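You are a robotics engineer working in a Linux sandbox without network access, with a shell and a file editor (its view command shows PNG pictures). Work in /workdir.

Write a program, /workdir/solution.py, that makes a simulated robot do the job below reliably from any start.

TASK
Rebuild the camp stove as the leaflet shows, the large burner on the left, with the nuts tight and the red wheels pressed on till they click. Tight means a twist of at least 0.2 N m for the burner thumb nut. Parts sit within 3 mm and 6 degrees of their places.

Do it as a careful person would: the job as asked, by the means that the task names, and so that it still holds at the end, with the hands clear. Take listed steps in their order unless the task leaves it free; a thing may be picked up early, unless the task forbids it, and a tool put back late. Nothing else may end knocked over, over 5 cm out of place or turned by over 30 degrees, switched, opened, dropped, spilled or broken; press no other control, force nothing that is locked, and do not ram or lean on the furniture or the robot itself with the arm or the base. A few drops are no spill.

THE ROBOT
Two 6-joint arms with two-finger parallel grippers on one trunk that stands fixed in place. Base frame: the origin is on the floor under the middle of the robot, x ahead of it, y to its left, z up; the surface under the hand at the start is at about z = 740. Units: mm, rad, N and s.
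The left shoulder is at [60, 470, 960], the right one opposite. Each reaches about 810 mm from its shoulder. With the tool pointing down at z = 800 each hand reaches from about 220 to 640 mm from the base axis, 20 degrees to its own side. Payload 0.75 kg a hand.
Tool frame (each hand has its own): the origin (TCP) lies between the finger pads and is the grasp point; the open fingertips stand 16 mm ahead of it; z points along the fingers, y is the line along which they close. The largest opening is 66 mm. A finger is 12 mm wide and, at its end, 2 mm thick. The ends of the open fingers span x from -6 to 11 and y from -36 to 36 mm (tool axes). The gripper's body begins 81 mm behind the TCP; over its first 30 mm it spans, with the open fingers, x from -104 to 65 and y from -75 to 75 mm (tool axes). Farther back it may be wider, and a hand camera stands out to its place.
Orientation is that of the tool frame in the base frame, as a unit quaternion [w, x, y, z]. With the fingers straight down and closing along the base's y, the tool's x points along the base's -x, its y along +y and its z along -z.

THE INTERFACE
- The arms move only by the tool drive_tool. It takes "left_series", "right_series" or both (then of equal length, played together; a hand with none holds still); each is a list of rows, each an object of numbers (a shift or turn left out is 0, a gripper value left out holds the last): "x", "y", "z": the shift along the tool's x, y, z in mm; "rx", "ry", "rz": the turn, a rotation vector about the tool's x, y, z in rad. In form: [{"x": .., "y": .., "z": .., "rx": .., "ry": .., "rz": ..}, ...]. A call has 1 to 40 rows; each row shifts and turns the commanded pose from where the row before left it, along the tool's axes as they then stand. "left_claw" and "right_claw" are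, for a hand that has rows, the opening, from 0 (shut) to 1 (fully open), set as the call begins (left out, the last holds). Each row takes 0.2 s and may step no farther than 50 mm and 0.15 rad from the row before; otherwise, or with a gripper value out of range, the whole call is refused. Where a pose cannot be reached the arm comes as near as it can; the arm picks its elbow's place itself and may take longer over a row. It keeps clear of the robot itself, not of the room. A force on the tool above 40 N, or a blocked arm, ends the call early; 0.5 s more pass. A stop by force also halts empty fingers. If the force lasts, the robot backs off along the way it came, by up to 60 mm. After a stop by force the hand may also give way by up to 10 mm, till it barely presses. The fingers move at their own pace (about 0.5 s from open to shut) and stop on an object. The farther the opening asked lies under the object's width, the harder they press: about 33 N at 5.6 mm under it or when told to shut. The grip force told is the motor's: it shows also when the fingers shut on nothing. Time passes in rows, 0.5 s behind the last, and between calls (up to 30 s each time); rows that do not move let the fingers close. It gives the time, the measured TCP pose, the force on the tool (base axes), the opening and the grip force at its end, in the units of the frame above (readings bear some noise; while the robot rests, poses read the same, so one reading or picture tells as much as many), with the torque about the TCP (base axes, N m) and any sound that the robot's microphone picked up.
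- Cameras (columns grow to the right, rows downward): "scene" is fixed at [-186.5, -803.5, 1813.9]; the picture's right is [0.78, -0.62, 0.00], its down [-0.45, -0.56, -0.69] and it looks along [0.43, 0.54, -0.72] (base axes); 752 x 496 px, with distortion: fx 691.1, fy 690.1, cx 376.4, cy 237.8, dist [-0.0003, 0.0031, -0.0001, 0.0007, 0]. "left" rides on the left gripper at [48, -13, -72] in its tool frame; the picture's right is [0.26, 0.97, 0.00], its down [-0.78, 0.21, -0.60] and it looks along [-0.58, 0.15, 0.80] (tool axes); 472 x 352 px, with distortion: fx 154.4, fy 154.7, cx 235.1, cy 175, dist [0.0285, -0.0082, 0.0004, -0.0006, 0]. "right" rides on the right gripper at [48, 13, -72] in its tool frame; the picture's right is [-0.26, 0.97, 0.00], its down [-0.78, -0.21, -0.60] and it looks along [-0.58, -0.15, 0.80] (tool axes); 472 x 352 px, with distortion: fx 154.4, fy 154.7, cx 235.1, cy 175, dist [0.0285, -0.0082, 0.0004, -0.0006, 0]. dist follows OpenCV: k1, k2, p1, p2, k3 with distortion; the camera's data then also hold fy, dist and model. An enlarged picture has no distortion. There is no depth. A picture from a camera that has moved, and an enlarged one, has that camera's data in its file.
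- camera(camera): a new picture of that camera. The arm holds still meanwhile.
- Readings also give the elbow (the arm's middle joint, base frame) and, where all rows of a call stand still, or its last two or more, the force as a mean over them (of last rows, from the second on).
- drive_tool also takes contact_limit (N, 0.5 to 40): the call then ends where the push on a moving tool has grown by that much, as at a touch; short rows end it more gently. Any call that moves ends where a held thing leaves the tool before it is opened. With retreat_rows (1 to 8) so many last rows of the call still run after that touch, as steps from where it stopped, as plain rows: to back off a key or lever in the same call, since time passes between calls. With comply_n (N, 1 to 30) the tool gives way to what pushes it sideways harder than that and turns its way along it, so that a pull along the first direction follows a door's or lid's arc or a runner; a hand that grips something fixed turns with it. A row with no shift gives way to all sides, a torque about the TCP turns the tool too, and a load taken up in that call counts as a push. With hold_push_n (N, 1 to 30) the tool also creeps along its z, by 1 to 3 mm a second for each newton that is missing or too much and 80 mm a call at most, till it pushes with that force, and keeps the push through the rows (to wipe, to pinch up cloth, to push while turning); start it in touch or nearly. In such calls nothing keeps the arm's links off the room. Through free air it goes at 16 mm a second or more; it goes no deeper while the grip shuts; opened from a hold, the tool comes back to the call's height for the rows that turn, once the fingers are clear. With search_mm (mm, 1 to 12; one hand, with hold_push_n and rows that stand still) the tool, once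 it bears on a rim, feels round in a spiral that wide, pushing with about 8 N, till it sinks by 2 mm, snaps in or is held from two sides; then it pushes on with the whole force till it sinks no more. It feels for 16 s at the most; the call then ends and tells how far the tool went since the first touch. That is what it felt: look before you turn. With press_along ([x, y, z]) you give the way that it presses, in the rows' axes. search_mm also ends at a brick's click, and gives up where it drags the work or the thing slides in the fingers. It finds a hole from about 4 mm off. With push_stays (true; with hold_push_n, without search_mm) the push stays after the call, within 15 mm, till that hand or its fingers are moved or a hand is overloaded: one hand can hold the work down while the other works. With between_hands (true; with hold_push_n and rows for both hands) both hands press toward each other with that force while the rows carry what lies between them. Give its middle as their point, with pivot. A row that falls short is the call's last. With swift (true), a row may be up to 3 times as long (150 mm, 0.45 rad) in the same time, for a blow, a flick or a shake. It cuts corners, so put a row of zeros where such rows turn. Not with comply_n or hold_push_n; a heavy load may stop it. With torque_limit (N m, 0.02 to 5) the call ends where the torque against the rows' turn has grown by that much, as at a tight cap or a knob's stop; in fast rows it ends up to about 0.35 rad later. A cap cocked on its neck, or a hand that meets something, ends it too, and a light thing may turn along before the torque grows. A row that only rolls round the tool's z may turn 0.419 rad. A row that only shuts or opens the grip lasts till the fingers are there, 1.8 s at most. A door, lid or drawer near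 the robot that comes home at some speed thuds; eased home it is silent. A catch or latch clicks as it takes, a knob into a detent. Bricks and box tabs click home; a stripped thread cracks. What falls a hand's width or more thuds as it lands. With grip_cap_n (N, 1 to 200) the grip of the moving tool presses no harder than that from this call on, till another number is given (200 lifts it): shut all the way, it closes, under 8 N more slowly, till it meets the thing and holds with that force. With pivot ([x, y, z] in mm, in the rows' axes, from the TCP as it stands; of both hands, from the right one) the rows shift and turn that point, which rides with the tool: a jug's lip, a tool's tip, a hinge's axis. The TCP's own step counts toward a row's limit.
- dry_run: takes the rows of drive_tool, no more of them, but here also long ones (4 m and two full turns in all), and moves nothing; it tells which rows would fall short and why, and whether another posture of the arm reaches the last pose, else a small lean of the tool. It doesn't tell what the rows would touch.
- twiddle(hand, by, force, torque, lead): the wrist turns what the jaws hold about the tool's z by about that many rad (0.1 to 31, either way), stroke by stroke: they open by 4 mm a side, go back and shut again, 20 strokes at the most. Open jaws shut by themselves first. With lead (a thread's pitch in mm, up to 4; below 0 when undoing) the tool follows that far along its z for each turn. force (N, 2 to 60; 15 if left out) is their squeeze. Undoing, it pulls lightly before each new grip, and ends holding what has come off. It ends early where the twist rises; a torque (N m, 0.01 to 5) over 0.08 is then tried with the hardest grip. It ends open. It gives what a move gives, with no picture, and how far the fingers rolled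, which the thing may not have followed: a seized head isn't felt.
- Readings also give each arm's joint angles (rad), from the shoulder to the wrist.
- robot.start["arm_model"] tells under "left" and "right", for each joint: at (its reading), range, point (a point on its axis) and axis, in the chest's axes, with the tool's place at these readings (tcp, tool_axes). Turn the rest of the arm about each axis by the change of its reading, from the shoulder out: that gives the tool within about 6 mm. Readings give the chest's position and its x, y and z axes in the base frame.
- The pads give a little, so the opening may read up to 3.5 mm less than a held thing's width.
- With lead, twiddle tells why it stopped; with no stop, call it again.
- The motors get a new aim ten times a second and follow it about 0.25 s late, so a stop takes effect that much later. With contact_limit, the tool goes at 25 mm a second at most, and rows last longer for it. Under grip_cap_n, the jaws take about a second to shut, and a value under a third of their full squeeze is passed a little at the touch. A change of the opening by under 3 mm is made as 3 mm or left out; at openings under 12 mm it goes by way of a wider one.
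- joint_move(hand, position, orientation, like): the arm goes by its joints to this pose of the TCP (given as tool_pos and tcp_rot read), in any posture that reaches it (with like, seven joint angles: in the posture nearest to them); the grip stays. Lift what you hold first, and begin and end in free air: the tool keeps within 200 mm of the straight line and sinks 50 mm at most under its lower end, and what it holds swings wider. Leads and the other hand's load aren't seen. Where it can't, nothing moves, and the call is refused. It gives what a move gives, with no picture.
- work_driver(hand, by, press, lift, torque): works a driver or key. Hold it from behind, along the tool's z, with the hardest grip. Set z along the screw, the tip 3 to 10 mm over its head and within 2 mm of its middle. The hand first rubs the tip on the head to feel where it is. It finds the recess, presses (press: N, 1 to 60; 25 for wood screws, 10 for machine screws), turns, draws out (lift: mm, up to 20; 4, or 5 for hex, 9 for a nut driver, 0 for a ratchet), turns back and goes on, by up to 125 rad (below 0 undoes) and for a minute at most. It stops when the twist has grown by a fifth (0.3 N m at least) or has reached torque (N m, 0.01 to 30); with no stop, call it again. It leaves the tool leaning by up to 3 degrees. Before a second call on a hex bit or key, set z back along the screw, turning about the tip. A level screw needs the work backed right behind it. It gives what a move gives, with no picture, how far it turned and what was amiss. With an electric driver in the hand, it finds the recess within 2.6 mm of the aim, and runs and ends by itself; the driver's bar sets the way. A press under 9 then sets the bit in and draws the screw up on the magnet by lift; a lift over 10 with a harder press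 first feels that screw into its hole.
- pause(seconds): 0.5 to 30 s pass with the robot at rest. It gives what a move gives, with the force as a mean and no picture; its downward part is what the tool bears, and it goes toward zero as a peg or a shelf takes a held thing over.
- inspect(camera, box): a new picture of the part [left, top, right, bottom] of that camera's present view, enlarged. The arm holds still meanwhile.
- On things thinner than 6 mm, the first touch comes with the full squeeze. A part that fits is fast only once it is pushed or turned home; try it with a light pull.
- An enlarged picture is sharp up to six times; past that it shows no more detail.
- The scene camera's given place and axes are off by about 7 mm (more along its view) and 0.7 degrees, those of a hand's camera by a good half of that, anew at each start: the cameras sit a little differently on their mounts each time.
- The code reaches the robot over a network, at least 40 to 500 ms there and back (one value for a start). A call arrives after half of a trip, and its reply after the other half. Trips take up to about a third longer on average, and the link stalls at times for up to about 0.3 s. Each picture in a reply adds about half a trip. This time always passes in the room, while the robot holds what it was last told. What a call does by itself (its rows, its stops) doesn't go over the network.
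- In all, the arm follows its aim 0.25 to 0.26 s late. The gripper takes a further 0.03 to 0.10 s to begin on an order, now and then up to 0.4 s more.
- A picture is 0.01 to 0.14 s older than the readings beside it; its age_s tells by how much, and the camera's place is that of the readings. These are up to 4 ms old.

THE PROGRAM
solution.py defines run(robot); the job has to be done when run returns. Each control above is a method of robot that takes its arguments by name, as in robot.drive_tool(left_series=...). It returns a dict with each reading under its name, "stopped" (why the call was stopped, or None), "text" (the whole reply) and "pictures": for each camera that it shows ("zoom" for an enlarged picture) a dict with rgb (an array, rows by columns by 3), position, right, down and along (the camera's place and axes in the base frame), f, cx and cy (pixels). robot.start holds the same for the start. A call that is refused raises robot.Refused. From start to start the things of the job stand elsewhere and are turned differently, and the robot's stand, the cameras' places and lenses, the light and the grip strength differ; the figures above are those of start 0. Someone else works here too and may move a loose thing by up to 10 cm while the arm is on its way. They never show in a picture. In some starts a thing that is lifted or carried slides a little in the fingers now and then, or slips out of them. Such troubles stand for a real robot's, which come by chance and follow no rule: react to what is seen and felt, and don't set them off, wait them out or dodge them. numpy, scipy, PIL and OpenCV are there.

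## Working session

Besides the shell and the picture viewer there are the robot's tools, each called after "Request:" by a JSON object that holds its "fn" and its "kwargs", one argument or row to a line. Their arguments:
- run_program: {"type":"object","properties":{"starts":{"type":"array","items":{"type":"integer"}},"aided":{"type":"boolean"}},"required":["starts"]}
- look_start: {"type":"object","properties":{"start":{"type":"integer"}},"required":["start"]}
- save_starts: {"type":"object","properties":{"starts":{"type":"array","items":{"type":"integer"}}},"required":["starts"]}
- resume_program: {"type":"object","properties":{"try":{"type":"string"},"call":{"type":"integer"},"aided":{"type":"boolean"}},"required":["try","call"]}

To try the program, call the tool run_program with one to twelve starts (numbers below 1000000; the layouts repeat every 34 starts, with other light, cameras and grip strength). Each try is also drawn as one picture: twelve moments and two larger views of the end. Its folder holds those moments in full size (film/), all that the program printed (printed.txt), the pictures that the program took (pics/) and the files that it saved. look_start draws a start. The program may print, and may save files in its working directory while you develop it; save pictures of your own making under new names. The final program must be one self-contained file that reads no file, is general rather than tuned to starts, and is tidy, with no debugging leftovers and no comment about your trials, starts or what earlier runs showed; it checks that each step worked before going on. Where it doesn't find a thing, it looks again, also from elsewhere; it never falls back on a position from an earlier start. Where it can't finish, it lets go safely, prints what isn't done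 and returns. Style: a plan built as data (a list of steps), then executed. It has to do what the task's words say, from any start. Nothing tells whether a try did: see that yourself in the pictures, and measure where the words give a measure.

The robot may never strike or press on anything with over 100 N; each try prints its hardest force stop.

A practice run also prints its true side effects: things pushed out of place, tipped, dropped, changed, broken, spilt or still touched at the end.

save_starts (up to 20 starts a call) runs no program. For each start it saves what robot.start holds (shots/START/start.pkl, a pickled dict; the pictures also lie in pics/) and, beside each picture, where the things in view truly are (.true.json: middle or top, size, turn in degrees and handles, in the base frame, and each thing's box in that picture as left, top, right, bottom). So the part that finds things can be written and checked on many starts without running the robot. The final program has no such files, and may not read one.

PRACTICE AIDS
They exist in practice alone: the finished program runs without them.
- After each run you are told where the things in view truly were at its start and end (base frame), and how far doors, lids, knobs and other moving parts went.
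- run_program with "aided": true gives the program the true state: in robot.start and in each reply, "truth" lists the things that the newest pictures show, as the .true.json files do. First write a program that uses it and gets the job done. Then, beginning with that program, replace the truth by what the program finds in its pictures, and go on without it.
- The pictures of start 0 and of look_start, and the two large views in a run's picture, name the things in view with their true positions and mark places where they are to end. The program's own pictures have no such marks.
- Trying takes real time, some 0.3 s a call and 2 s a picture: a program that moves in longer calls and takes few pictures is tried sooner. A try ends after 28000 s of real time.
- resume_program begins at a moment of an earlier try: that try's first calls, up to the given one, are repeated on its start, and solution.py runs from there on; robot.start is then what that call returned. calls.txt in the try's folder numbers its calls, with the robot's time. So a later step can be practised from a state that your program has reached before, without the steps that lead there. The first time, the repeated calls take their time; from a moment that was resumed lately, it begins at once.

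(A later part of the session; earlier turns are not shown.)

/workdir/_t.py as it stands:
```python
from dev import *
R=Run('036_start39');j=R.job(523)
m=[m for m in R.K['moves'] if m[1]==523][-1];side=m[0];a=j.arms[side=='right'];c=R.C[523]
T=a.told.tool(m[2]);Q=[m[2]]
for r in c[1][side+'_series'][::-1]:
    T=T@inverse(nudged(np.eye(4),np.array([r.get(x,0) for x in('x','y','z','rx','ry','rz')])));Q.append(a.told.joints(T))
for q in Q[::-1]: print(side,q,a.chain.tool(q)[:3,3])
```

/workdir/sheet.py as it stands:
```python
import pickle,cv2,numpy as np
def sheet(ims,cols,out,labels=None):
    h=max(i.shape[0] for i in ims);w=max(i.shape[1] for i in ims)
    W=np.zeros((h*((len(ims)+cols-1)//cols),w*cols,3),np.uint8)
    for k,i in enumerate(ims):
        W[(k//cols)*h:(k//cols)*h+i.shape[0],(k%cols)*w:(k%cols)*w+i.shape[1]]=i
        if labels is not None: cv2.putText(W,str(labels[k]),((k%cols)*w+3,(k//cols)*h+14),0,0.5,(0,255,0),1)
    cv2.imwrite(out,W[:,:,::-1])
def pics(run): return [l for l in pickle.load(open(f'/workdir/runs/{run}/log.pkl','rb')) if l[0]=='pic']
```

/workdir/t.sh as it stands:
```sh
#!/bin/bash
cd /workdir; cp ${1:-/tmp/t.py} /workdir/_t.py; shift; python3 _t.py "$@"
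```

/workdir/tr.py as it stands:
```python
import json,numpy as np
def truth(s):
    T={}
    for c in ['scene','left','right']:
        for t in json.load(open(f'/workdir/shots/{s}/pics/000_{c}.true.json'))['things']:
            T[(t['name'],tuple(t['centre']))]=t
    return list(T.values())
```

```bash
cd /workdir && awk '$2>1590 && $2<1720' runs/038_start1031/calls.txt | cut -c1-160 | tr '\n' ';'; echo; ls runs/038_start1031/pics | grep png | tr '\n' ' ' | cut -c1-6000 | tail -c 4200
```

```text
850 1591.8 s drive_tool;851 1593.3 s drive_tool;852 1594.9 s drive_tool;853 1596.4 s drive_tool;854 1600.7 s drive_tool;855 1600.9 s inspect;856 1601.3 s inspect;857 1602.9 s drive_tool;858 1604.4 s drive_tool;859 1606.6 s drive_tool;860 1608.1 s drive_tool;861 1610.4 s drive_tool;862 1610.5 s inspect;863 1612.3 s drive_tool;864 1613.6 s drive_tool;865 1615.5 s drive_tool;866 1615.7 s inspect;867 1621.9 s drive_tool;868 1625.8 s drive_tool;869 1626.0 s inspect;870 1627.6 s drive_tool;871 1629.5 s drive_tool;872 1631.0 s drive_tool;873 1633.1 s drive_tool;874 1634.7 s drive_tool;875 1636.0 s drive_tool;876 1637.5 s drive_tool;877 1643.1 s drive_tool;878 1643.3 s inspect;879 1643.6 s inspect;880 1645.3 s drive_tool;881 1646.8 s drive_tool;882 1648.9 s drive_tool;883 1649.0 s inspect;884 1650.7 s drive_tool;885 1652.0 s drive_tool;886 1654.1 s drive_tool;887 1654.2 s inspect;888 1658.0 s drive_tool;889 1658.2 s inspect;890 1659.9 s drive_tool;891 1661.6 s drive_tool;892 1663.9 s drive_tool;893 1665.2 s drive_tool;894 1666.5 s drive_tool;895 1667.8 s drive_tool;896 1669.1 s drive_tool;897 1671.0 s drive_tool;898 1671.2 s inspect;899 1677.0 s drive_tool;900 1681.8 s drive_tool;901 1681.9 s inspect;902 1683.4 s drive_tool;903 1685.1 s drive_tool;904 1687.1 s drive_tool;905 1688.6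 s drive_tool;906 1690.0 s drive_tool;907 1691.5 s drive_tool;908 1693.5 s drive_tool;909 1694.7 s pause;910 1695.6 s joint_move;911 1696.9 s drive_tool;912 1699.0 s drive_tool;913 1699.9 s joint_move;914 1703.6 s drive_tool;915 1709.1 s drive_tool;916 1709.3 s inspect;917 1715.0 s drive_tool;
m.png 1143_zoom.png 1144_zoom.png 1146_zoom.png 1148_zoom.png 1150_zoom.png 1158_zoom.png 115_zoom.png 1161_zoom.png 1163_zoom.png 1165_zoom.png 1167_zoom.png 1169_zoom.png 1171_zoom.png 1173_zoom.png 1174_zoom.png 1176_zoom.png 1177_zoom.png 1179_zoom.png 1180_zoom.png 1182_zoom.png 1183_zoom.png 1187_zoom.png 1188_zoom.png 1190_zoom.png 1191_zoom.png 1193_zoom.png 1194_zoom.png 1196_zoom.png 1197_zoom.png 1199_zoom.png 119_zoom.png 1200_zoom.png 1202_zoom.png 1203_zoom.png 1205_zoom.png 1206_zoom.png 1208_zoom.png 1209_zoom.png 1211_zoom.png 1212_zoom.png 1214_zoom.png 1215_zoom.png 1217_zoom.png 1218_zoom.png 1220_zoom.png 1221_zoom.png 1223_zoom.png 1224_zoom.png 1226_zoom.png 1227_zoom.png 1229_zoom.png 1230_zoom.png 1232_zoom.png 1233_zoom.png 1235_zoom.png 1237_zoom.png 1239_zoom.png 1247_zoom.png 1251_zoom.png 1253_zoom.png 1255_zoom.png 1257_zoom.png 1259_zoom.png 1261_zoom.png 1263_zoom.png 1264_zoom.png 1266_zoom.png 1267_zoom.png 1269_zoom.png 1270_zoom.png 1272_zoom.png 1273_zoom.png 1276_zoom.png 1277_zoom.png 1279_zoom.png 1280_zoom.png 1282_zoom.png 1283_zoom.png 1285_zoom.png 1286_zoom.png 1288_zoom.png 1289_zoom.png 1291_zoom.png 1292_zoom.png 1294_zoom.png 1295_zoom.png 1297_zoom.png 1298_zoom.png 1300_zoom.png 1301_zoom.png 1303_zoom.png 1304_zoom.png 1306_zoom.png 1307_zoom.png 1309_zoom.png 130_zoom.png 1310_zoom.png 1312_zoom.png 1313_zoom.png 1315_zoom.png 1316_zoom.png 1318_zoom.png 1319_zoom.png 1322_zoom.png 1323_zoom.png 1325_zoom.png 132_zoom.png 1333_zoom.png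 1336_zoom.png 1338_zoom.png 1340_zoom.png 1342_zoom.png 1344_zoom.png 1346_zoom.png 1348_zoom.png 1349_zoom.png 1351_zoom.png 1352_zoom.png 1354_zoom.png 1355_zoom.png 1357_zoom.png 1358_zoom.png 1361_zoom.png 1362_zoom.png 1364_zoom.png 1365_zoom.png 1367_zoom.png 1368_zoom.png 1370_zoom.png 1371_zoom.png 1373_zoom.png 1374_zoom.png 1376_zoom.png 1377_zoom.png 1379_zoom.png 1380_zoom.png 1382_zoom.png 1383_zoom.png 1386_zoom.png 1387_zoom.png 1389_zoom.png 1390_zoom.png 1392_zoom.png 1393_zoom.png 1395_zoom.png 1396_zoom.png 1398_zoom.png 1399_zoom.png 1401_zoom.png 1402_zoom.png 1404_zoom.png 1405_zoom.png 1407_zoom.png 1408_zoom.png 1410_zoom.png 1412_zoom.png 1414_zoom.png 1422_zoom.png 1425_zoom.png 1427_zoom.png 1429_zoom.png 142_zoom.png 1431_zoom.png 1433_zoom.png 1435_zoom.png 1437_zoom.png 1438_zoom.png 143_zoom.png 1440_zoom.png 1441_zoom.png 1443_zoom.png 1444_zoom.png 1447_zoom.png 1448_zoom.png 1451_zoom.png 1452_zoom.png 1454_zoom.png 1455_zoom.png 1457_zoom.png 1458_zoom.png 1460_zoom.png 1461_zoom.png 1463_zoom.png 1464_zoom.png 1466_zoom.png 1467_zoom.png 1469_zoom.png 1470_zoom.png 1472_zoom.png 1473_zoom.png 1475_zoom.png 1476_zoom.png 1478_zoom.png 1479_zoom.png 1481_zoom.png 1482_zoom.png 1484_zoom.png 1485_zoom.png 1487_zoom.png 1488_zoom.png 1490_zoom.png 1491_zoom.png 1493_zoom.png 1494_zoom.png 1496_zoom.png 1497_zoom.png 1499_zoom.png 1501_zoom.png 1503_zoom.png 1511_zoom.png 1514_zoom.png 1516_zoom.png 1518_zoom.png 151_zoom.png 1521_zoom.png 1523_zoom.png 1525_zoom.png 1527_zoom.png 1528_zoom.png 1530_zoom.png 1531_zoom.png 1533_zoom.png 1534_zoom.png 1536_zoom.png 1537_zoom.png 1540_zoom.png 1541_zoom.png 1543_zoom.png 1544_zoom.png 1546_zoom.png 1547_zoom.png 1549_zoom.png 1550_zoom.png 1552_zoom.png 1553_zoom.png 1555_zoom.png 1556_zoom.png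 1558_zoom.png 1559_zoom.png 1561_zoom.png 1562_zoom.png 1564_zoom.png 1565_zoom.png 1567_zoom.png 1568_zoom.png 156_zoom.png 1570_zoom.png 1571_zoom.png 1573_zoom.png 1574_zoom.png 1576_zoom.png 1577_zoom.png 1579_zoom.png 1580_zoom.png 1582_zoom.png 1583_zoom.png 1585_zoom.png 1586_zoom.png 1588_zoom.png 1590_zoom.png 1592_zoom.png 1600_zoom.png 1604_zoom.png 1606_zoom.png 1608_zoom.png 160_zoom.png 1610_zoom.png 1612_zoom.png 1614_zoom.png 1616_zoom.png 1617_zoom.png 1619_zoom.png 1620_zoom.png 1622_zoom.png 1623_zoom.png 1625_zoom.png 1626_zoom.png 1629_zoom.png 1630_zoom.png 1632_zoom.png 1633_zoom.png 1635_zoom.png 1636_zoom.png 1638_zoom.png 1639_zoom.png 1641_zoom.png 1642_zoom.png 1644_zoom.png 1645_zoom.png 1647_zoom.png 1648_zoom.png 1650_zoom.png 1651_zoom.png 1653_zoom.png 1654_zoom.png 1656_zoom.png 1657_zoom.png 1659_zoom.png 1660_zoom.png 1662_zoom.png 16
```

```bash
cd /workdir && cat dev.py | head -80; cat wrap.py | head -80
```

```text
import glob,pickle,json,time
_KEEP={};_N=[0,0]
def say(*a): pass
for _f in sorted(glob.glob('/workdir/src/[a-y]_*.py')): exec(compile(open(_f).read(),_f,'exec'))
from sheet import sheet,pics
from tr import truth
np.set_printoptions(suppress=True,linewidth=200,precision=2)
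def draw(view,shape,pose,k=1,im=None,col=(0,255,0),gam=0.7):
    if im is None:
        im=cv2.resize(((view.rgb/255.)**gam*255).astype(np.uint8),None,fx=k,fy=k,interpolation=cv2.INTER_CUBIC)
        m=cv2.resize(view.free,None,fx=k,fy=k,interpolation=cv2.INTER_NEAREST)==0
        im[m,2]=im[m,2]//2+70
    if shape is not None:
      _,uv,_,_=trace(view,outline_in(view,shape,pose),pose)
      for u,v in (uv+0.5)*k-0.5:
        im[int(round(v)),int(round(u))]=col
    return im
def stove_truth(s):
    b=[t for t in truth(s%34) if t['name']=='stove body'][0]
    return upright([*b['centre'][:2],787],np.radians(b['yaw']))@frame(None,[0,15,0])
import pickle as _pickle
_w=open('/workdir/wrap.py').read();exec(_w[_w.index('def _state'):_w.index('_RESUME = None')])
class Run:
    """A logged try: pictures by call number, and the job's state at its checkpoints."""
    def __init__(s,name):
        s.d=sorted(glob.glob(f'/workdir/runs/{name}*'))[0];s.C,s.K=pickle.load(open(s.d+'/log.pkl','rb'))
        F=sorted((f for f in glob.glob(s.d+'/pics/*.png') if not f.split('/')[-1].startswith('000_')),key=lambda f:int(f.split('/')[-1].split('_')[0]))
        N=[n for n,c in enumerate(s.C) if c[0] in('camera','inspect') and isinstance(c[2],dict)]
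        s.F=dict(zip(N,F[-len(N):]))
        s.start=dict(s.C[0][2]);s.start['pictures']={c:dict(p,rgb=np.zeros((352,472,3),np.uint8)) for c,p in s.start['pictures'].items()}
    def job(s,call):
        j=Job(s);S=s.K['states'];restore(j,S[max([k for k in S if k<=call] or [min(S)])]);return j
    def picture(s,n): return dict(list(s.C[n][2]['pictures'].values())[0],rgb=cv2.imread(s.F[n])[:,:,::-1].copy())
    def view(s,n,job=None):
        job=job or s.job(n);side=s.C[n][1]['camera'];a=job.arms[side=='right'];v=View(s.picture(n))
        v.opening=[c[2][side+'_width'] for c in s.C[:n+1] if isinstance(c[2],dict) and side+'_width' in c[2]][-1]
        S=[c[2] for c in s.C[:n+1] if isinstance(c[2],dict) and side+'_tcp_rot' in c[2]][-1];w,x,y,z=S[side+'_tcp_rot']
        v.q=a.told.joints(v.pose@inverse(a.CAMERAS[side]) if int(s.d.split('/')[-1][:3])<34 else frame(Rotation.from_quat([x,y,z,w]).as_matrix(),S[side+'_tool_pos']));v.arm=a;return a.mask(v)


# ---- development wrapper
import pickle as _pickle, time as _time, traceback as _traceback
class _Log:
    def __init__(s, robot):
        s._r = robot; s.Refused = robot.Refused; s.start = robot.start; s.calls = []
        if _RESUME:
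            s.start = _pickle.loads(_RESUME[0])
            for p in s.start['pictures'].values(): p['rgb'] = np.zeros((352, 472, 3), np.uint8)
        s.calls.append(('start', {}, s._bare(s.start), 0))
    def _bare(s, r):
        return {k: ({c: {a: b for a, b in p.items() if a != 'rgb'} for c, p in v.items()} if k == 'pictures' else v) for k, v in r.items()}
    def __getattr__(s, name):
        def call(**k):
            try:
                r = getattr(s._r, name)(**k)
            except s.Refused as e:
                s.calls.append((name, k, ('refused', str(e)), _time.process_time())); raise
            s.calls.append((name, k, s._bare(r), _time.process_time())); _N[0] = len(s.calls) - 1; _N[1] = r.get('clock', _N[1])
            return r
        return call
_N = [0, 0]
_KEEP = {}
def say(*a):
    with np.printoptions(suppress=True, precision=2, linewidth=200):
        with open('say.txt', 'a') as f: print(f'[{_N[0]} {_N[1]:.0f}s]', *[f'{x:.2f}' if isinstance(x, float) else x for x in a], file=f)
_run = run
def run(robot):
    log = _Log(robot)
    try:
        _run(log)
    except Exception:
        print(_traceback.format_exc())
    finally:
        if type(robot).__name__ != 'Replay':
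            _pickle.dump((log.calls, _KEEP), open('log.pkl', 'wb'))
def _state(job):
    P = lambda ps: [(p.kind.name, p.pose, p.score) for p in ps]
    b = job.bench
    return dict(arms=[dict({k: getattr(a, k) for k in ('mount', 'sightings', 'paints', 'learnt', 'command', 'q')}, errors=a.chain.errors) for a in job.arms],
                stove=b.stove, leaflet=b.leaflet, loose=P(b.loose), fitted=P(b.fitted), tp=b.table_points, wood=np.packbits(b.wood > 0.5 * b.seen), seen=np.packbits(b.seen > 0))
def checkpoint(job, index=0):
    _KEEP.setdefault('states', {})[_N[0]] = _pickle.dumps(dict(_state(job), index=index)); say('checkpoint', index)
def restore(job, s):
    s = _pickle.loads(s); b = job.bench; P = lambda ps: [Part(KINDS[n], p, c) for n, p, c in ps]
    for a, d in zip(job.arms, s['arms']):
        a.chain = Chain(a.shoulder, d.pop('errors')); a.__dict__.update(d)
    b.stove, b.leaflet, b.loose, b.fitted, b.table_points = s['stove'], s['leaflet'], P(s['loose']), P(s['fitted']), s['tp']
    U = lambda x: np.unpackbits(x)[:b.wood.size].reshape(b.wood.shape).astype(np.float32)
    b.wood, b.seen = U(s['wood']), U(s['seen'])
_RESUME = None
def resumed(job):
    if _RESUME: restore(job, _RESUME[1])
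    return _pickle.loads(_RESUME[1]).get('index', 1) if _RESUME else 0
```

```bash
cd /workdir && cat > /tmp/t.py <<'E'
import json,glob
d='/workdir/runs/038_start1031/pics/'
F=sorted(glob.glob(d+'*.png'),key=lambda f:int(f.split('/')[-1].split('_')[0]))
for f in F:
    n=int(f.split('/')[-1].split('_')[0])
    if 975<n<1065:
        try:
            j=json.load(open(f[:-4]+'.json')); print(f.split('/')[-1], {k:j[k] for k in j if k in('position','along','f')})
        except Exception as e: print(f.split('/')[-1],'-')
E
./t.sh; awk '$1>=908 && $1<=960' runs/038_start1031/calls.txt | cut -c1-160 | tr '\n' ';'
```

```text
978_zoom.png {'position': [405.1, 148.2, 1116.0], 'along': [0.6739, -0.3874, -0.6291], 'f': 322.5}
982_zoom.png {'position': [392.7, -105.8, 965.3], 'along': [0.5993, 0.3955, -0.6961], 'f': 389.2}
984_zoom.png {'position': [445.4, -160.4, 950.8], 'along': [0.1094, 0.8049, -0.5833], 'f': 425.0}
986_zoom.png {'position': [337.4, -57.1, 948.5], 'along': [0.8381, -0.1236, -0.5313], 'f': 422.6}
988_zoom.png {'position': [314.1, -424.8, 995.4], 'along': [0.7133, -0.0504, -0.6991], 'f': 316.9}
990_zoom.png {'position': [313.9, -547.0, 993.9], 'along': [0.5775, 0.5751, -0.5795], 'f': 339.9}
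992_zoom.png {'position': [280.0, -307.8, 992.5], 'along': [0.5864, -0.6152, -0.5269], 'f': 339.7}
994_zoom.png {'position': [331.2, -122.0, 1159.7], 'along': [0.6216, -0.0196, -0.783], 'f': 370.3}
995_zoom.png {'position': [331.2, -122.0, 1159.7], 'along': [0.6217, -0.0194, -0.783], 'f': 368.9}
997_zoom.png {'position': [433.2, -121.6, 1117.6], 'along': [0.8301, 0.0363, -0.5564], 'f': 370.3}
998_zoom.png {'position': [433.3, -121.6, 1117.6], 'along': [0.8302, 0.0364, -0.5562], 'f': 368.9}
1000_zoom.png {'position': [430.4, -424.5, 1129.0], 'along': [0.8164, 0.0404, -0.5759], 'f': 370.3}
1001_zoom.png {'position': [430.4, -424.5, 1129.0], 'along': [0.8164, 0.0403, -0.5759], 'f': 368.9}
1003_zoom.png {'position': [334.5, -424.1, 1160.5], 'along': [0.605, -0.0308, -0.7956], 'f': 370.3}
1004_zoom.png {'position': [334.4, -424.1, 1160.5], 'along': [0.6048, -0.0309, -0.7957], 'f': 368.9}
1007_zoom.png {'position': [335.0, 127.3, 1158.9], 'along': [0.6275, 0.0307, -0.7781], 'f': 370.3}
1008_zoom.png {'position': [335.0, 127.3, 1158.9], 'along': [0.6275, 0.0306, -0.778], 'f': 368.9}
1010_zoom.png {'position': [435.3, 121.5, 1114.6], 'along': [0.8294, -0.0269, -0.558], 'f': 370.3}
1011_zoom.png {'position': [435.3, 121.5, 1114.5], 'along': [0.8293, -0.0269, -0.5581], 'f': 368.9}
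1013_zoom.png {'position': [441.0, 427.2, 1130.7], 'along': [0.8112, -0.0309, -0.5839], 'f': 370.3}
1014_zoom.png {'position': [441.0, 427.2, 1130.7], 'along': [0.8112, -0.0309, -0.5839], 'f': 368.9}
1016_zoom.png {'position': [341.4, 428.3, 1163.1], 'along': [0.6063, 0.0465, -0.7939], 'f': 370.3}
1017_zoom.png {'position': [341.4, 428.3, 1163.1], 'along': [0.6062, 0.0465, -0.794], 'f': 368.9}
1019_zoom.png {'position': [257.3, 237.2, 1077.6], 'along': [0.5471, 0.0535, -0.8353], 'f': 370.3}
1020_zoom.png {'position': [257.3, 237.2, 1077.5], 'along': [0.547, 0.0536, -0.8354], 'f': 368.9}
1022_zoom.png {'position': [384.2, 35.0, 1037.2], 'along': [0.7021, 0.0101, -0.712], 'f': 370.3}
1023_zoom.png {'position': [384.2, 34.9, 1037.2], 'along': [0.7021, 0.01, -0.712], 'f': 368.9}
1025_zoom.png {'position': [508.9, 143.9, 1060.6], 'along': [0.8458, -0.0357, -0.5324], 'f': 370.3}
1026_zoom.png {'position': [508.9, 143.9, 1060.7], 'along': [0.8458, -0.0357, -0.5324], 'f': 368.9}
1028_zoom.png {'position': [569.1, 425.5, 1058.9], 'along': [0.8315, -0.0335, -0.5546], 'f': 370.3}
1029_zoom.png {'position': [569.1, 425.6, 1059.0], 'along': [0.8315, -0.0335, -0.5546], 'f': 368.9}
1032_zoom.png {'position': [410.5, 569.0, 1062.7], 'along': [0.6651, 0.0098, -0.7468], 'f': 370.3}
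1033_zoom.png {'position': [410.4, 569.0, 1062.7], 'along': [0.665, 0.0098, -0.7468], 'f': 368.9}
1035_zoom.png {'position': [260.3, 509.5, 1082.1], 'along': [0.5212, 0.0661, -0.8509], 'f': 370.3}
1036_zoom.png {'position': [260.2, 509.5, 1082.1], 'along': [0.5211, 0.0661, -0.8509], 'f': 368.9}
1038_zoom.png {'position': [253.5, -234.5, 1080.7], 'along': [0.5418, -0.0393, -0.8396], 'f': 370.3}
1039_zoom.png {'position': [253.5, -234.4, 1080.7], 'along': [0.5419, -0.0392, -0.8396], 'f': 368.9}
1041_zoom.png {'position': [383.2, -36.7, 1037.5], 'along': [0.6926, -0.0037, -0.7213], 'f': 370.3}
1042_zoom.png {'position': [383.2, -36.7, 1037.6], 'along': [0.6927, -0.0036, -0.7212], 'f': 368.9}
1044_zoom.png {'position': [505.7, -143.5, 1058.3], 'along': [0.8392, 0.0437, -0.5421], 'f': 370.3}
1045_zoom.png {'position': [505.7, -143.5, 1058.3], 'along': [0.8393, 0.0437, -0.542], 'f': 368.9}
1047_zoom.png {'position': [557.9, -426.1, 1059.5], 'along': [0.8289, 0.0465, -0.5574], 'f': 370.3}
1048_zoom.png {'position': [557.9, -426.1, 1059.5], 'along': [0.8289, 0.0465, -0.5574], 'f': 368.9}
1050_zoom.png {'position': [400.9, -566.7, 1060.0], 'along': [0.6691, -0.0006, -0.7432], 'f': 370.3}
1051_zoom.png {'position': [400.8, -566.7, 1060.0], 'along': [0.669, -0.0006, -0.7433], 'f': 368.9}
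1053_zoom.png {'position': [249.9, -505.5, 1081.8], 'along': [0.5191, -0.0433, -0.8536], 'f': 370.3}
1054_zoom.png {'position': [249.9, -505.5, 1081.8], 'along': [0.5189, -0.0432, -0.8537], 'f': 368.9}
1056_zoom.png {'position': [391.4, -105.3, 965.1], 'along': [0.5951, 0.3899, -0.7027], 'f': 395.5}
1058_zoom.png {'position': [446.6, -161.3, 951.2], 'along': [0.1089, 0.8066, -0.581], 'f': 425.0}
1060_zoom.png {'position': [337.6, -54.7, 950.1], 'along': [0.84, -0.1239, -0.5283], 'f': 422.6}
908 1693.5 s drive_tool;909 1694.7 s pause;910 1695.6 s joint_move;911 1696.9 s drive_tool;912 1699.0 s drive_tool;913 1699.9 s joint_move;914 1703.6 s drive_tool;915 1709.1 s drive_tool;916 1709.3 s inspect;917 1715.0 s drive_tool;918 1720.7 s drive_tool;919 1720.9 s inspect;920 1724.6 s drive_tool;921 1724.8 s inspect;922 1730.2 s drive_tool;923 1730.4 s inspect;924 1735.9 s drive_tool;925 1736.1 s inspect;926 1740.7 s drive_tool;927 1740.9 s inspect;928 1748.1 s drive_tool;929 1748.3 s inspect;930 1754.3 s drive_tool;931 1754.5 s inspect;932 1754.8 s inspect;933 1757.4 s drive_tool;934 1757.6 s inspect;935 1757.9 s inspect;936 1762.5 s drive_tool;937 1762.7 s inspect;938 1763.0 s inspect;939 1765.6 s drive_tool;940 1765.8 s inspect;941 1766.1 s inspect;942 1768.9 s drive_tool;943 1774.7 s drive_tool;944 1774.9 s inspect;945 1775.2 s inspect;946 1777.8 s drive_tool;947 1777.9 s inspect;948 1778.2 s inspect;949 1782.8 s drive_tool;950 1783.0 s inspect;951 1783.3 s inspect;952 1785.9 s drive_tool;953 1786.1 s inspect;954 1786.4 s inspect;955 1791.9 s drive_tool;956 1792.1 s inspect;957 1792.4 s inspect;958 1797.4 s drive_tool;959 1797.5 s inspect;960 1797.9 s inspect;
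```

```bash
cd /workdir && cat > /tmp/t.py <<'E'
import json,glob,cv2,numpy as np
d='/workdir/runs/038_start1031/'
F=sorted((f for f in glob.glob(d+'pics/*.png') if not f.split('/')[-1].startswith('000_')),key=lambda f:int(f.split('/')[-1].split('_')[0]))
C=[l.split() for l in open(d+'calls.txt')]
N=[int(c[0]) for c in C if c[3] in('camera','inspect')]
print(len(F),len(N))
for f in F:
    n=int(f.split('/')[-1].split('_')[0])
    if 950<n<1000:
        j=json.load(open(f[:-4]+'.json')); print(f.split('/')[-1], j['position'])
ims=[cv2.resize(cv2.imread(d+f'pics/{n}_zoom.png'),(560,418)) for n in (988,990,992)]
E
./t.sh; grep -l "is to be seen" runs/*/printed.txt
```

```text
545 545
951_zoom.png [403.5, 119.1, 955.3]
960_zoom.png [401.7, 122.6, 944.6]
963_zoom.png [407.8, -396.5, 897.7]
978_zoom.png [405.1, 148.2, 1116.0]
982_zoom.png [392.7, -105.8, 965.3]
984_zoom.png [445.4, -160.4, 950.8]
986_zoom.png [337.4, -57.1, 948.5]
988_zoom.png [314.1, -424.8, 995.4]
990_zoom.png [313.9, -547.0, 993.9]
992_zoom.png [280.0, -307.8, 992.5]
994_zoom.png [331.2, -122.0, 1159.7]
995_zoom.png [331.2, -122.0, 1159.7]
997_zoom.png [433.2, -121.6, 1117.6]
998_zoom.png [433.3, -121.6, 1117.6]
runs/023_start10/printed.txt
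runs/028_start24/printed.txt
runs/038_start1031/printed.txt
```

```bash
cd /workdir && cat > /tmp/t.py <<'E'
import json,glob,cv2,numpy as np
d='/workdir/runs/038_start1031/'
ims=[cv2.resize(cv2.imread(d+f'pics/{n}_zoom.png'),(560,418)) for n in (963,988,990,992)]
cv2.imwrite('/workdir/drop1031.png',np.vstack([np.hstack(ims[:2]),np.hstack(ims[2:])]))
E
./t.sh; cat runs/023_start10/printed.txt runs/028_start24/printed.txt | cut -c1-170; cat runs/*/printed.txt | grep -c "left the tool"; cat runs/*/printed.txt | grep "left the tool" | sed 's/: the .* arm.*row/ row/; s/(.*//' | sed 's/large //; s/small //; s/ as layer [0-9]//' | awk '{$NF="";print}' | sort | uniq -c
```

```text
[0 0s] STEP find the stove and its parts
[5 6s] stove 0.23 1416 [349.82  85.56 779.15] 1.48
[7 16s] stove 0.58 643 [548.6  -16.12 785.71] 2.95
[7 16s] leaflet 0.36 44 [660.54 314.45 739.43] 0.29
[26 53s] fingers left 0.90 [2.11 2.04 5.44]
[26 53s]   sighting left 0.77 1417 [-1.96 -7.16  3.19] [0.11]
[26 53s]   sighting left 0.76 882 [ 1.01  2.27 -0.54] [0.51 0.52]
[26 53s]   sighting left 0.73 930 [-0.31 -0.14  0.9 ] [0.58 0.56 0.68]
[26 53s]   sighting left 0.65 696 [ 0.   -1.57 -0.2 ] [0.35 0.45 0.57 0.47]
[26 53s]   sighting left 0.66 1309 [-0.01 -0.95 -0.08] [0.31 0.65 0.6  0.46 0.54]
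[26 53s]   sighting left 0.73 1253 [-0.07  0.08  0.41] [0.44 0.62 0.57 0.53 0.53 0.74]
[26 53s]   sighting left 0.79 472 [-0.34  0.2  -0.04] [0.5  0.57 0.53 0.55 0.53 0.79 0.57]
[46 100s] fingers right 0.90 [ 1.89 -0.9  -3.69]
[46 100s]   sighting right 0.74 1403 [ 5.07 -9.29 -1.36] [0.07]
[46 100s]   sighting right 0.72 1007 [-2.31  1.17 -0.47] [0.77 0.74]
[46 100s]   sighting right 0.81 753 [0.25 0.11 0.9 ] [0.64 0.94 0.8 ]
[46 100s]   sighting right 0.69 817 [ 0.59 -0.5   0.25] [0.54 0.75 0.93 0.53]
[46 100s]   sighting right 0.64 1154 [-0.3   0.11 -0.78] [0.65 0.66 1.05 0.4  1.24]
[46 100s]   sighting right 0.74 1243 [0.47 0.53 0.32] [0.58 0.69 1.   0.39 1.35 0.89]
[46 100s]   sighting right 0.76 524 [-0.1   0.01  0.2 ] [0.61 0.72 0.95 0.36 1.34 0.92 0.5 ]
[58 119s] leaflet 0.15 29 [ 554.05 -138.11  740.39] -0.38
[58 119s]   sighting right 0.76 620 [-0.13  0.21 -0.11] [0.61 0.7  0.94 0.39 1.33 0.91 0.55 0.52]
[58 119s] leaflet 0.19 19 [554.15 215.75 740.42] 0.42
[58 119s] leaflet 0.58 46 [ 766.79 -188.38  739.63] -0.00
[58 119s]   sighting right 0.77 1149 [ 0.33 -0.04  0.19] [0.55 0.8  0.87 0.44 1.34 0.83 0.54 0.53 0.59]
[58 119s] leaflet 0.94 41 [766.74 -38.28 740.05] 0.00
[58 119s] leaflet 0.38 32 [ 636.71 -346.56  739.63] 0.38
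[58 119s]   sighting right 0.68 681 [ 0.03 -0.46 -0.05] [0.65 0.7  1.   0.32 1.32 0.88 0.55 0.61 0.7  1.08]
[58 119s] leaflet 0.93 65 [766.06 -36.74 741.14] 0.00
[58 119s]   sighting right 0.73 347 [-0.15  0.63  0.3 ] [0.67 0.65 1.06 0.3  1.31 0.89 0.6  0.57 0.76 1.08 0.94]
[71 147s]   sighting left 0.81 380 [ 0.33 -0.32  0.71] [0.5  0.5  0.52 0.56 0.57 0.8  0.58 0.65]
[71 147s]   sighting left 0.78 1159 [ 0.2   0.06 -0.1 ] [0.48 0.44 0.52 0.55 0.56 0.85 0.56 0.63 0.35]
[71 147s]   sighting left 0.70 687 [ 0.17 -0.03  0.37] [0.54 0.47 0.54 0.68 0.54 0.68 0.63 0.62 0.47 0.85]
[71 147s]   sighting left 0.70 422 [ 0.74 -0.55  1.65] [0.56 0.48 0.56 0.7  0.49 0.6  0.69 0.64 0.51 0.78 0.9 ]
[71 147s]   part large dish [596.92 196.62 754.23] 0.36 0.72
[71 147s]   part small dish [ 600.72 -206.45  752.16] 12.13 0.73
[71 147s]   part pan support [ 680.79 -339.37  779.04] 6.36 0.66
[71 147s]   part large plain ring [396.79 277.76 751.95] 2.01 0.73
[71 147s]   part small plain ring [ 293.98 -461.86  743.8 ] 0.76 0.74
[71 147s]   part small ribbed ring [ 496.13 -321.38  751.96] 0.99 0.71
[71 147s]   part large ribbed ring [434.54 183.43 752.34] 1.25 0.67
[71 147s]   part small plate [ 378.88 -220.16  750.89] 0.85 0.68
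[71 147s]   part pan support [576.16 402.27 781.15] 7.25 0.59
[71 147s]   part large plate [351.36 184.26 751.27] 15.94 0.65
[71 147s]   part red wheel [ 394.79 -417.48  757.51] 1.60 0.71
[71 147s]   part thumb nut [ 504.03 -493.37  746.61] 3.22 0.73
[71 147s]   part red wheel [369.32 372.87 757.75] 2.63 0.70
[71 147s]   part small ribbed ring [ 493.91 -215.96  751.8 ] 0.83 0.61
[71 147s]   part large ribbed ring [486.94 275.06 751.71] 0.99 0.57
[71 147s]   part thumb nut [481.67 390.77 755.62] 8.05 0.64
[71 147s] checkpoint 1
[71 147s] STEP fit the large dish as layer 1
[71 147s]    transfer cost 6.07
[71 147s] fetch large dish left Grasp 0.80 [596.92 196.62 754.23] direct
[73 162s]   close look large dish 0.72 [597.91 196.62 754.74] [0.99 0.   0.51] 0.63
[79 172s]   down [ 1.79 -0.56  0.74] [-5.4  1.6  4. ]
[80 174s]   gripped 32.20 33.20 [ 2.7  -0.96  0.79]
[84 183s]   in hand 0.47 219 [ 1.15  0.1   0.18  0.21  0.32 -0.  ] 32.20
[85 183s]   local stove 0.75 185 [-0.4  -0.66 -0.14 -0.12  0.06 -0.09]
[90 193s]   lowered [ 1.68 -0.31  1.4 ] [-3.6  2.9  2.2] 32.20
[91 193s]   in hand 0.37 218 [-0.02 -0.05  0.16 -0.06 -0.21 -0.  ] 32.20
[91 193s]   arrived [ 1.63 -0.33  1.56]
[95 199s]   local stove 0.76 167 [-0.47 -0.48 -0.12 -0.12  0.17 -0.1 ]
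[95 199s]   on seat large dish 0.48 [-0.17 -0.34 -0.05  0.01 -0.78  0.01]
[95 199s] checkpoint 2
[95 199s] STEP fit the small dish as layer 1
[95 199s]    transfer cost 2.47
[95 199s] fetch small dish right Grasp 0.42 [ 600.72 -206.45  752.16] direct
[98 213s]   close look small dish 0.64 [ 601.05 -206.29  752.79] [0.34 0.16 0.62] 12.89
[101 219s]   down [-0.16 -0.12  1.59] [-0.2  0.3  3.2]
[102 221s]   down [ 0.01 -0.24 -0.61] [-15.9  -6.9   3.4]
[103 222s]   gripped 32.20 33.20 [ 0.57  0.3  -0.81]
[107 229s]   in hand 0.59 229 [ 1.41 -0.18 -0.95 -0.36 -0.9   0.  ] 32.20
[108 229s]   local stove 0.74 318 [ 0.06 -0.15  0.08 -0.12  0.04  0.03]
[113 240s]   lowered [ 0.22 -0.12 -0.09] [0.9 2.3 4.3] 32.20
[114 240s]   in hand 0.42 228 [-0.09  0.05  0.01  0.16  0.48 -0.  ] 32.20
[114 240s]   arrived [ 0.13 -0.16 -0.09]
[118 246s]   local stove 0.69 283 [ 0.13 -0.48  0.51 -0.11  0.12 -0.03]
[118 246s]   on seat small dish 0.45 [ 0.05  0.57  0.02  0.53 -0.56 -0.  ]
[118 246s] checkpoint 3
[118 246s] STEP fit the large ribbed ring as layer 2
[118 246s]    transfer cost 4.33
[118 246s] fetch large ribbed ring left Grasp 0.80 [434.54 183.43 752.34] direct
[121 260s]   close look large ribbed ring 0.72 [435.83 184.27 753.12] [1.29 0.84 0.78] 0.24
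[125 267s]   down [ 1.34  0.33 -0.49] [-5.5  3.4  5. ]
[126 269s]   gripped 54.90 54 [ 2.27 -0.17 -0.47]
[130 279s]   in hand 0.67 159 [ 0.85 -0.07 -0.57 -0.12  0.09  0.  ] 54.90
[131 279s]   local stove 0.72 243 [-0.37 -0.6  -0.57 -0.14  0.18 -0.  ]
[136 289s]   lowered [-0.2  -0.26  3.05] [-2.5  2.6  3.5] 54.90
[137 291s]   lowered [ 0.24 -0.43  2.45] [-12.4  10.4   4. ] 54.90
[138 291s]   in hand 0.44 168 [ 0.72  0.08  0.04  0.23 -6.07 -0.  ] 54.90
[138 291s]   arrived [ 0.84 -0.84  2.49]
[142 296s]   local stove 0.73 192 [-0.4  -0.27 -0.44 -0.13  0.22 -0.02]
[142 296s]   on seat large ribbed ring 0.36 [-0.16 -0.28  0.25  0.18 -0.39  0.  ]
[142 296s] checkpoint 4
[142 296s] STEP fit the small ribbed ring as layer 2
[142 296s]    transfer cost 0.67
[142 296s] fetch small ribbed ring right Grasp 0.30 [ 493.91 -215.96  751.8 ] direct
[145 309s]   close look small ribbed ring 0.62 [ 493.76 -216.35  753.55] [-0.15 -0.39  1.74] 0.55
[148 315s]   down [-0.83 -0.26  0.16] [-2.5 -0.8  3.7]
[149 317s]   gripped 39.90 40 [ 1.07 -0.83  0.16]
[153 324s]   in hand 0.56 179 [ 1.08  0.01 -1.25 -0.23 -0.51  0.  ] 39.90
[154 324s]   local stove 0.76 546 [ 0.25 -0.3   0.48  0.03  0.05  0.06]
[157 332s]   lowered [1.1  0.17 2.01] [-2.6 -2.3  2.7] 39.80
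[158 333s]   lowered [1.23 0.42 1.52] [3.1 3.1 7.2] 39.80
[159 333s]   in hand 0.35 183 [ 0.59 -0.28 -0.72 -0.92 -0.41  0.  ] 39.80
[159 333s]   arrived [1.84 0.68 0.81]
[163 339s]   local stove 0.76 325 [ 0.15 -0.29  0.25 -0.22  0.1   0.03]
[163 339s]   on seat small ribbed ring 0.37 [-0.59 -0.38  0.43  0.69  0.75  0.  ]
[163 339s] checkpoint 5
[163 339s] STEP fit the large plain ring as layer 3
[163 339s]    transfer cost 6.26
[163 339s] fetch large plain ring left Grasp 0.80 [396.79 277.76 751.95] direct
[166 353s]   close look large plain ring 0.59 [397.34 278.11 751.68] [ 0.55  0.34 -0.27] 0.45
[169 359s]   down [ 0.02 -1.47  0.92] [-4.8  5.3  8.7]
[170 360s]   gripped 54.90 56 [ 0.8  -1.95  0.85]
[174 370s]   in hand 0.65 151 [ 0.81  0.4   0.38  0.04 -0.17 -0.  ] 54.90
[175 370s]   local stove 0.70 236 [-0.15 -0.56 -0.47 -0.13  0.18 -0.01]
[179 379s]   lowered [ 1.47 -1.2   6.31] [ 2.5 -1.4  4.1] 54.70
[180 379s]   in hand 0.55 154 [ 0.11  0.02  0.08  0.17 -2.3  -0.01] 54.70
[180 379s]   arrived [ 1.56 -1.25  6.39]
[183 383s]   in hand 0.65 153 [-0.14 -0.03  0.01 -0.06  0.1  -0.  ] 54.70
[184 383s]   local stove 0.68 221 [-0.33 -0.63 -0.22 -0.11  0.12 -0.08]
[189 393s]   lowered [ 1.56 -0.98  2.29] [ 3.3 -2.9  3.5] 54.70
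[190 395s]   lowered [ 1.67 -0.99 -0.22] [ 5.3 -4.2  4.6] 54.70
[191 395s]   in hand 0.52 151 [-0.14 -0.04  0.05 -0.04  0.53 -0.  ] 54.70
[191 395s]   arrived [ 1.53 -0.93 -0.18]
[195 400s]   local stove 0.79 168 [-0.93  0.03 -0.17 -0.14  0.17  0.03]
[195 400s]   on seat large plain ring 0.45 [-0.04 -0.37 -0.6  -0.34 -0.45  0.  ]
[195 400s] checkpoint 6
[195 400s] STEP fit the small plain ring as layer 3
[195 400s]    transfer cost 3.08
[195 400s] fetch small plain ring right Grasp 0.30 [ 293.98 -461.86  743.8 ] direct
[198 414s]   close look small plain ring 0.75 [ 294.43 -460.47  742.88] [ 0.45  1.39 -0.92] 0.13
[202 421s]   down [ 0.85 -0.4   0.83] [-5.1 -0.3  4.5]
[203 423s]   gripped 40.40 42 [ 1.59 -0.1   0.93]
[207 433s]   in hand 0.61 172 [-0.77 -0.22  0.87 -0.11  0.54 -0.  ] 40.30
[208 433s]   local stove 0.76 516 [-0.15 -0.22  0.48  0.06  0.08  0.03]
[212 442s]   lowered [ 0.12 -0.29  1.37] [1.7 2.5 3.4] 40.30
[213 442s]   in hand 0.50 172 [-0.15  0.09  0.12  0.23  0.23 -0.  ] 40.30
[213 442s]   arrived [-0.05 -0.34  1.49]
[217 448s]   local stove 0.76 323 [ 0.34 -0.33  0.44 -0.14  0.14  0.04]
[217 448s]   on seat small plain ring 0.60 [-0.82 -0.48 -0.12  1.5  -1.28  0.  ]
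[217 448s] checkpoint 7
[217 448s] STEP fit the large ribbed ring as layer 4
[217 448s]    transfer cost 5.62
[217 448s] fetch large ribbed ring left Grasp 0.90 [486.94 275.06 751.71] direct
[220 462s]   close look large ribbed ring 0.59 [486.95 273.95 752.55] [ 0.01 -1.11  0.84] 0.33
[225 471s]   down [ 1.73 -1.48  0.31] [-5.2  5.1  5.3]
[226 473s]   gripped 53.20 54 [ 3.03 -2.52  0.31]
[230 483s]   in hand 0.70 150 [ 5.45  0.22  0.47  0.48 -0.75  0.  ] 53.20
[231 483s]   local stove 0.65 213 [-0.07  0.14 -0.42  0.15  0.33 -0.1 ]
[236 493s]   lowered [0.8  0.12 0.68] [ 1.5 -0.2  3.6] 53.20
[237 493s]   in hand 0.65 149 [-0.16  0.01  0.03  0.16 -0.    0.  ] 53.20
[237 493s]   arrived [0.72 0.26 0.71]
[241 498s]   local stove 0.60 112 [-4.14  0.33  0.49 -0.6   0.44  0.03]
[241 498s]   on seat large ribbed ring 0.46 [ 3.43 -0.72 -1.45  0.9   0.07 -0.01]
[241 498s] TROUBLE
fit the large ribbed ring as layer 4: the large ribbed ring is not on its seat
[249 519s]   refound stove 0.74 937 [ 4.09  0.19  0.11 -0.01  0.01 -0.06]
[251 523s]   local stove 0.73 66 [ 0.39 -0.45  0.95  0.03  0.13 -0.  ]
[251 523s]   on seat large ribbed ring 0.00 [0. 0. 0. 0. 0. 0.]
[282 573s]   part pan support [ 680.86 -339.3   778.87] 6.29 0.65
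[282 573s]   part small plate [ 379.   -220.3   751.46] 1.12 0.70
[282 573s]   part small ribbed ring [ 496.18 -321.29  751.95] 1.03 0.70
[282 573s]   part large plate [351.49 184.13 751.63] 15.98 0.66
[282 573s]   part pan support [576.02 402.02 781.71] 7.35 0.59
[282 573s]   part red wheel [ 394.84 -417.37  757.73] 1.73 0.70
[282 573s]   part thumb nut [ 503.98 -493.18  747.  ] 3.20 0.72
[282 573s]   part red wheel [369.64 372.41 757.62] 3.34 0.69
[282 573s]   part thumb nut [482.09 390.4  755.5 ] 9.65 0.63
[318 635s]   part pan support [ 680.7  -339.05  779.68] 6.33 0.67
[318 635s]   part small plate [ 378.7  -220.42  751.86] 0.45 0.71
[318 635s]   part large plate [351.49 184.13 751.63] 15.98 0.66
[318 635s]   part thumb nut [481.69 390.47 755.86] 6.12 0.74
[318 635s]   part pan support [576.02 402.02 781.71] 7.35 0.59
[318 635s]   part thumb nut [ 504.36 -492.96  746.47] 2.35 0.72
[318 635s]   part red wheel [369.68 372.43 757.9 ] 3.16 0.68
[318 635s]   part red wheel [ 395.27 -417.76  757.08] 0.51 0.66
[318 635s]   part small ribbed ring [ 496.22 -321.14  752.33] 0.87 0.59
[318 635s] TROUBLE
fit the large ribbed ring as layer 4: no large ribbed ring is to be seen
[323 654s]   refound stove 0.72 922 [ 0.19 -0.63  0.37 -0.02  0.03  0.  ]
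[325 658s]   local stove 0.73 82 [ 0.13  0.19  1.04  0.    0.12 -0.01]
[325 658s]   on seat large ribbed ring 0.00 [0. 0. 0. 0. 0. 0.]
[356 708s]   part pan support [ 681.02 -339.36  778.72] 6.23 0.65
[356 708s]   part thumb nut [481.59 390.61 756.25] 7.42 0.78
[356 708s]   part small ribbed ring [ 496.33 -321.37  751.82] 1.28 0.70
[356 708s]   part pan support [576.24 402.22 781.6 ] 7.29 0.60
[356 708s]   part large plate [351.45 184.03 751.1 ] 15.56 0.65
[356 708s]   part small plate [ 378.8  -220.17  751.19] 0.35 0.68
[356 708s]   part thumb nut [ 503.81 -493.33  746.87] 3.21 0.73
[356 708s]   part red wheel [ 394.64 -417.21  758.  ] 1.69 0.69
[356 708s]   part red wheel [369.25 372.72 757.51] 0.97 0.68
[392 771s]   part pan support [ 680.55 -339.05  779.66] 6.32 0.66
[392 771s]   part small plate [ 378.67 -220.42  752.01] 0.45 0.70
[392 771s]   part pan support [576.24 402.22 781.6 ] 7.29 0.60
[392 771s]   part large plate [351.45 184.03 751.1 ] 15.56 0.65
[392 771s]   part thumb nut [ 503.97 -493.11  746.94] 1.49 0.73
[392 771s]   part red wheel [369.48 372.59 757.72] 1.99 0.68
[392 771s]   part red wheel [ 394.96 -417.6   757.25] 0.32 0.67
[392 771s]   part thumb nut [481.42 390.77 755.53] 2.84 0.67
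[392 771s]   part small ribbed ring [ 496.28 -321.15  752.3 ] 0.89 0.62
[392 771s] TROUBLE
fit the large ribbed ring as layer 4: no large ribbed ring is to be seen
[397 791s]   refound stove 0.73 899 [-0.31  0.09  0.49 -0.02  0.03 -0.  ]
[399 794s]   local stove 0.72 81 [ 0.3  -0.09  1.26  0.01  0.12  0.01]
[399 794s]   on seat large ribbed ring 0.00 [0. 0. 0. 0. 0. 0.]
[430 844s]   part pan support [ 681.05 -339.26  778.93] 6.29 0.67
[430 844s]   part small ribbed ring [ 496.38 -321.29  751.49] 1.21 0.71
[430 844s]   part pan support [576.5  402.36 781.02] 7.28 0.60
[430 844s]   part large plate [351.48 183.96 751.49] 15.62 0.66
[430 844s]   part small plate [ 378.83 -220.25  751.14] 0.32 0.68
[430 844s]   part thumb nut [ 503.73 -493.26  747.34] 3.01 0.73
[430 844s]   part red wheel [369.33 372.53 757.51] 1.58 0.70
[430 844s]   part red wheel [ 394.59 -417.39  758.15] 1.96 0.70
[430 844s]   part thumb nut [482.13 390.76 755.1 ] 9.01 0.63
[466 908s]   part pan support [ 680.52 -339.24  779.82] 6.32 0.66
[466 908s]   part small plate [ 378.75 -220.42  751.64] 0.45 0.72
[466 908s]   part pan support [576.5  402.36 781.02] 7.28 0.60
[466 908s]   part large plate [351.48 183.96 751.49] 15.62 0.66
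[466 908s]   part thumb nut [ 504.02 -493.19  746.74] 1.38 0.73
[466 908s]   part red wheel [369.55 372.46 757.72] 2.35 0.70
[466 908s]   part red wheel [ 394.91 -417.71  757.51] 0.57 0.68
[466 908s]   part small ribbed ring [ 496.33 -321.02  752.11] 0.84 0.61
[466 908s]   part thumb nut [481.49 390.84 755.52] 3.33 0.63
[466 908s] TROUBLE
fit the large ribbed ring as layer 4: no large ribbed ring is to be seen
[471 927s]   refound stove 0.73 903 [ 0.11  0.2   0.37 -0.    0.03  0.  ]
[473 931s]   local stove 0.73 75 [ 0.4  -0.24  1.24  0.03  0.12 -0.05]
[473 931s]   on seat large ribbed ring 0.00 [0. 0. 0. 0. 0. 0.]
[504 982s]   part pan support [ 680.84 -339.43  779.03] 6.29 0.65
[504 982s]   part small ribbed ring [ 495.97 -321.32  752.34] 1.17 0.72
[504 982s]   part small plate [ 378.84 -220.03  751.5 ] 1.35 0.70
[504 982s]   part large plate [351.42 184.16 751.37] 15.99 0.66
[504 982s]   part pan support [576.24 402.17 781.56] 7.33 0.59
[504 982s]   part thumb nut [ 503.99 -493.33  746.57] 3.14 0.73
[504 982s]   part red wheel [369.66 372.58 757.44] 2.95 0.70
[504 982s]   part red wheel [ 394.66 -417.24  757.77] 1.76 0.70
[504 982s]   part thumb nut [481.8  390.42 755.79] 8.49 0.62
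[540 1045s]   part pan support [ 680.84 -339.16  779.74] 6.31 0.66
[540 1045s]   part small plate [ 378.78 -220.28  752.23] 0.62 0.72
[540 1045s]   part large plate [351.42 184.16 751.37] 15.99 0.66
[540 1045s]   part pan support [576.24 402.17 781.56] 7.33 0.59
[540 1045s]   part thumb nut [ 504.22 -492.91  746.32] 3.06 0.73
[540 1045s]   part red wheel [369.61 372.69 757.75] 2.28 0.69
[540 1045s]   part red wheel [ 394.85 -417.58  757.09] 0.57 0.69
[540 1045s]   part small ribbed ring [ 496.01 -321.27  752.47] 0.91 0.63
[540 1045s]   part thumb nut [481.59 390.73 755.7 ] 4.02 0.62
[540 1045s] TROUBLE
fit the large ribbed ring as layer 4: no large ribbed ring is to be seen
[545 1064s]   refound stove 0.72 853 [ 0.03  0.19  0.42  0.02  0.04 -0.04]
[547 1068s]   local stove 0.66 39 [ 0.34 -0.42  1.17  0.04  0.1   0.03]
[547 1068s]   on seat large ribbed ring 0.00 [0. 0. 0. 0. 0. 0.]
[578 1118s]   part pan support [ 680.96 -339.47  778.79] 6.31 0.66
[578 1118s]   part thumb nut [482.02 390.35 755.15] 8.60 0.77
[578 1118s]   part small ribbed ring [ 496.22 -321.35  751.77] 1.04 0.72
[578 1118s]   part large plate [351.2  184.09 751.54] 16.01 0.66
[578 1118s]   part small plate [ 378.64 -220.01  751.56] 0.84 0.69
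[578 1118s]   part thumb nut [ 504.02 -493.37  746.74] 2.61 0.75
[578 1118s]   part pan support [576.23 402.03 781.58] 7.30 0.59
[578 1118s]   part red wheel [369.31 372.52 757.34] 1.87 0.71
[578 1118s]   part red wheel [ 394.5  -416.84  758.43] 2.70 0.67
[614 1181s]   part pan support [ 680.72 -339.09  779.54] 6.30 0.67
[614 1181s]   part small plate [ 378.56 -220.12  751.91] 0.33 0.71
[614 1181s]   part large plate [351.2  184.09 751.54] 16.01 0.66
[614 1181s]   part thumb nut [ 504.02 -493.16  746.8 ] 1.12 0.75
[614 1181s]   part pan support [576.23 402.03 781.58] 7.30 0.59
[614 1181s]   part red wheel [369.38 372.59 757.53] 1.35 0.69
[614 1181s]   part red wheel [ 394.8  -417.54  757.24] 0.63 0.67
[614 1181s]   part small ribbed ring [ 496.24 -321.22  752.17] 0.96 0.62
[614 1181s]   part thumb nut [481.62 390.56 755.23] 4.00 0.62
[614 1181s] TROUBLE
fit the large ribbed ring as layer 4: no large ribbed ring is to be seen
not done: fit the large ribbed ring as layer 4
not done: fit the small ribbed ring as layer 4
not done: fit the large plate as layer 5
not done: fit the small plate as layer 5
not done: screw the thumb nut tight on the large burner
not done: screw the thumb nut tight on the small burner
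not done: set a pan support round the large burner
not done: set a pan support round the small burner
not done: press a red wheel on for the large burner
not done: press a red wheel on for the small burner
set a pan support round the small burner: the right arm does not get there
set a pan support round the small burner: no pan support is to be seen
The stove is rebuilt.
50
      3 <run_path>.Trouble row 
      1 [11 871s] -2 0 0.20 [1.15 0.76 2.74] 1.47 0.00 0.03 d: stopped in row 
      1 [16 882s] -2 0 0.25 [ 1.77 2.4 10.63] 0.20 0.00 0.06 d: stopped in row 
      1 [31 920s] -2 -3 0.20 [1.34 0.58 5.82] 0.58 0.00 0.05 d: stopped in row 
      1 [36 931s] -2 -3 0.25 [ 1.92 -0.46 2.23] 0.93 0.00 0.02 d: stopped in row 
      1 [41 943s] -2 -3 0.30 [0.54 0.58 1.12] 1.19 0.00 0.01 d: stopped in row 
      1 [46 956s] -2 -3 0.35 [ 0.57 -0.87 -0.77] 1.01 0.00 0.03 d: stopped in row 
      1 [56 980s] -2 -3 0.50 [ 0.01 -1.15 0.43] 1.26 0.00 0.02 d: stopped in row 
      3 fit the dish row 
      4 fit the plain ring row 
      9 fit the plate row 
     13 fit the ribbed ring row 
      1 press a red wheel on for the burner row 
      8 screw the thumb nut tight on the burner row 
      2 set a pan support round the burner row 
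```

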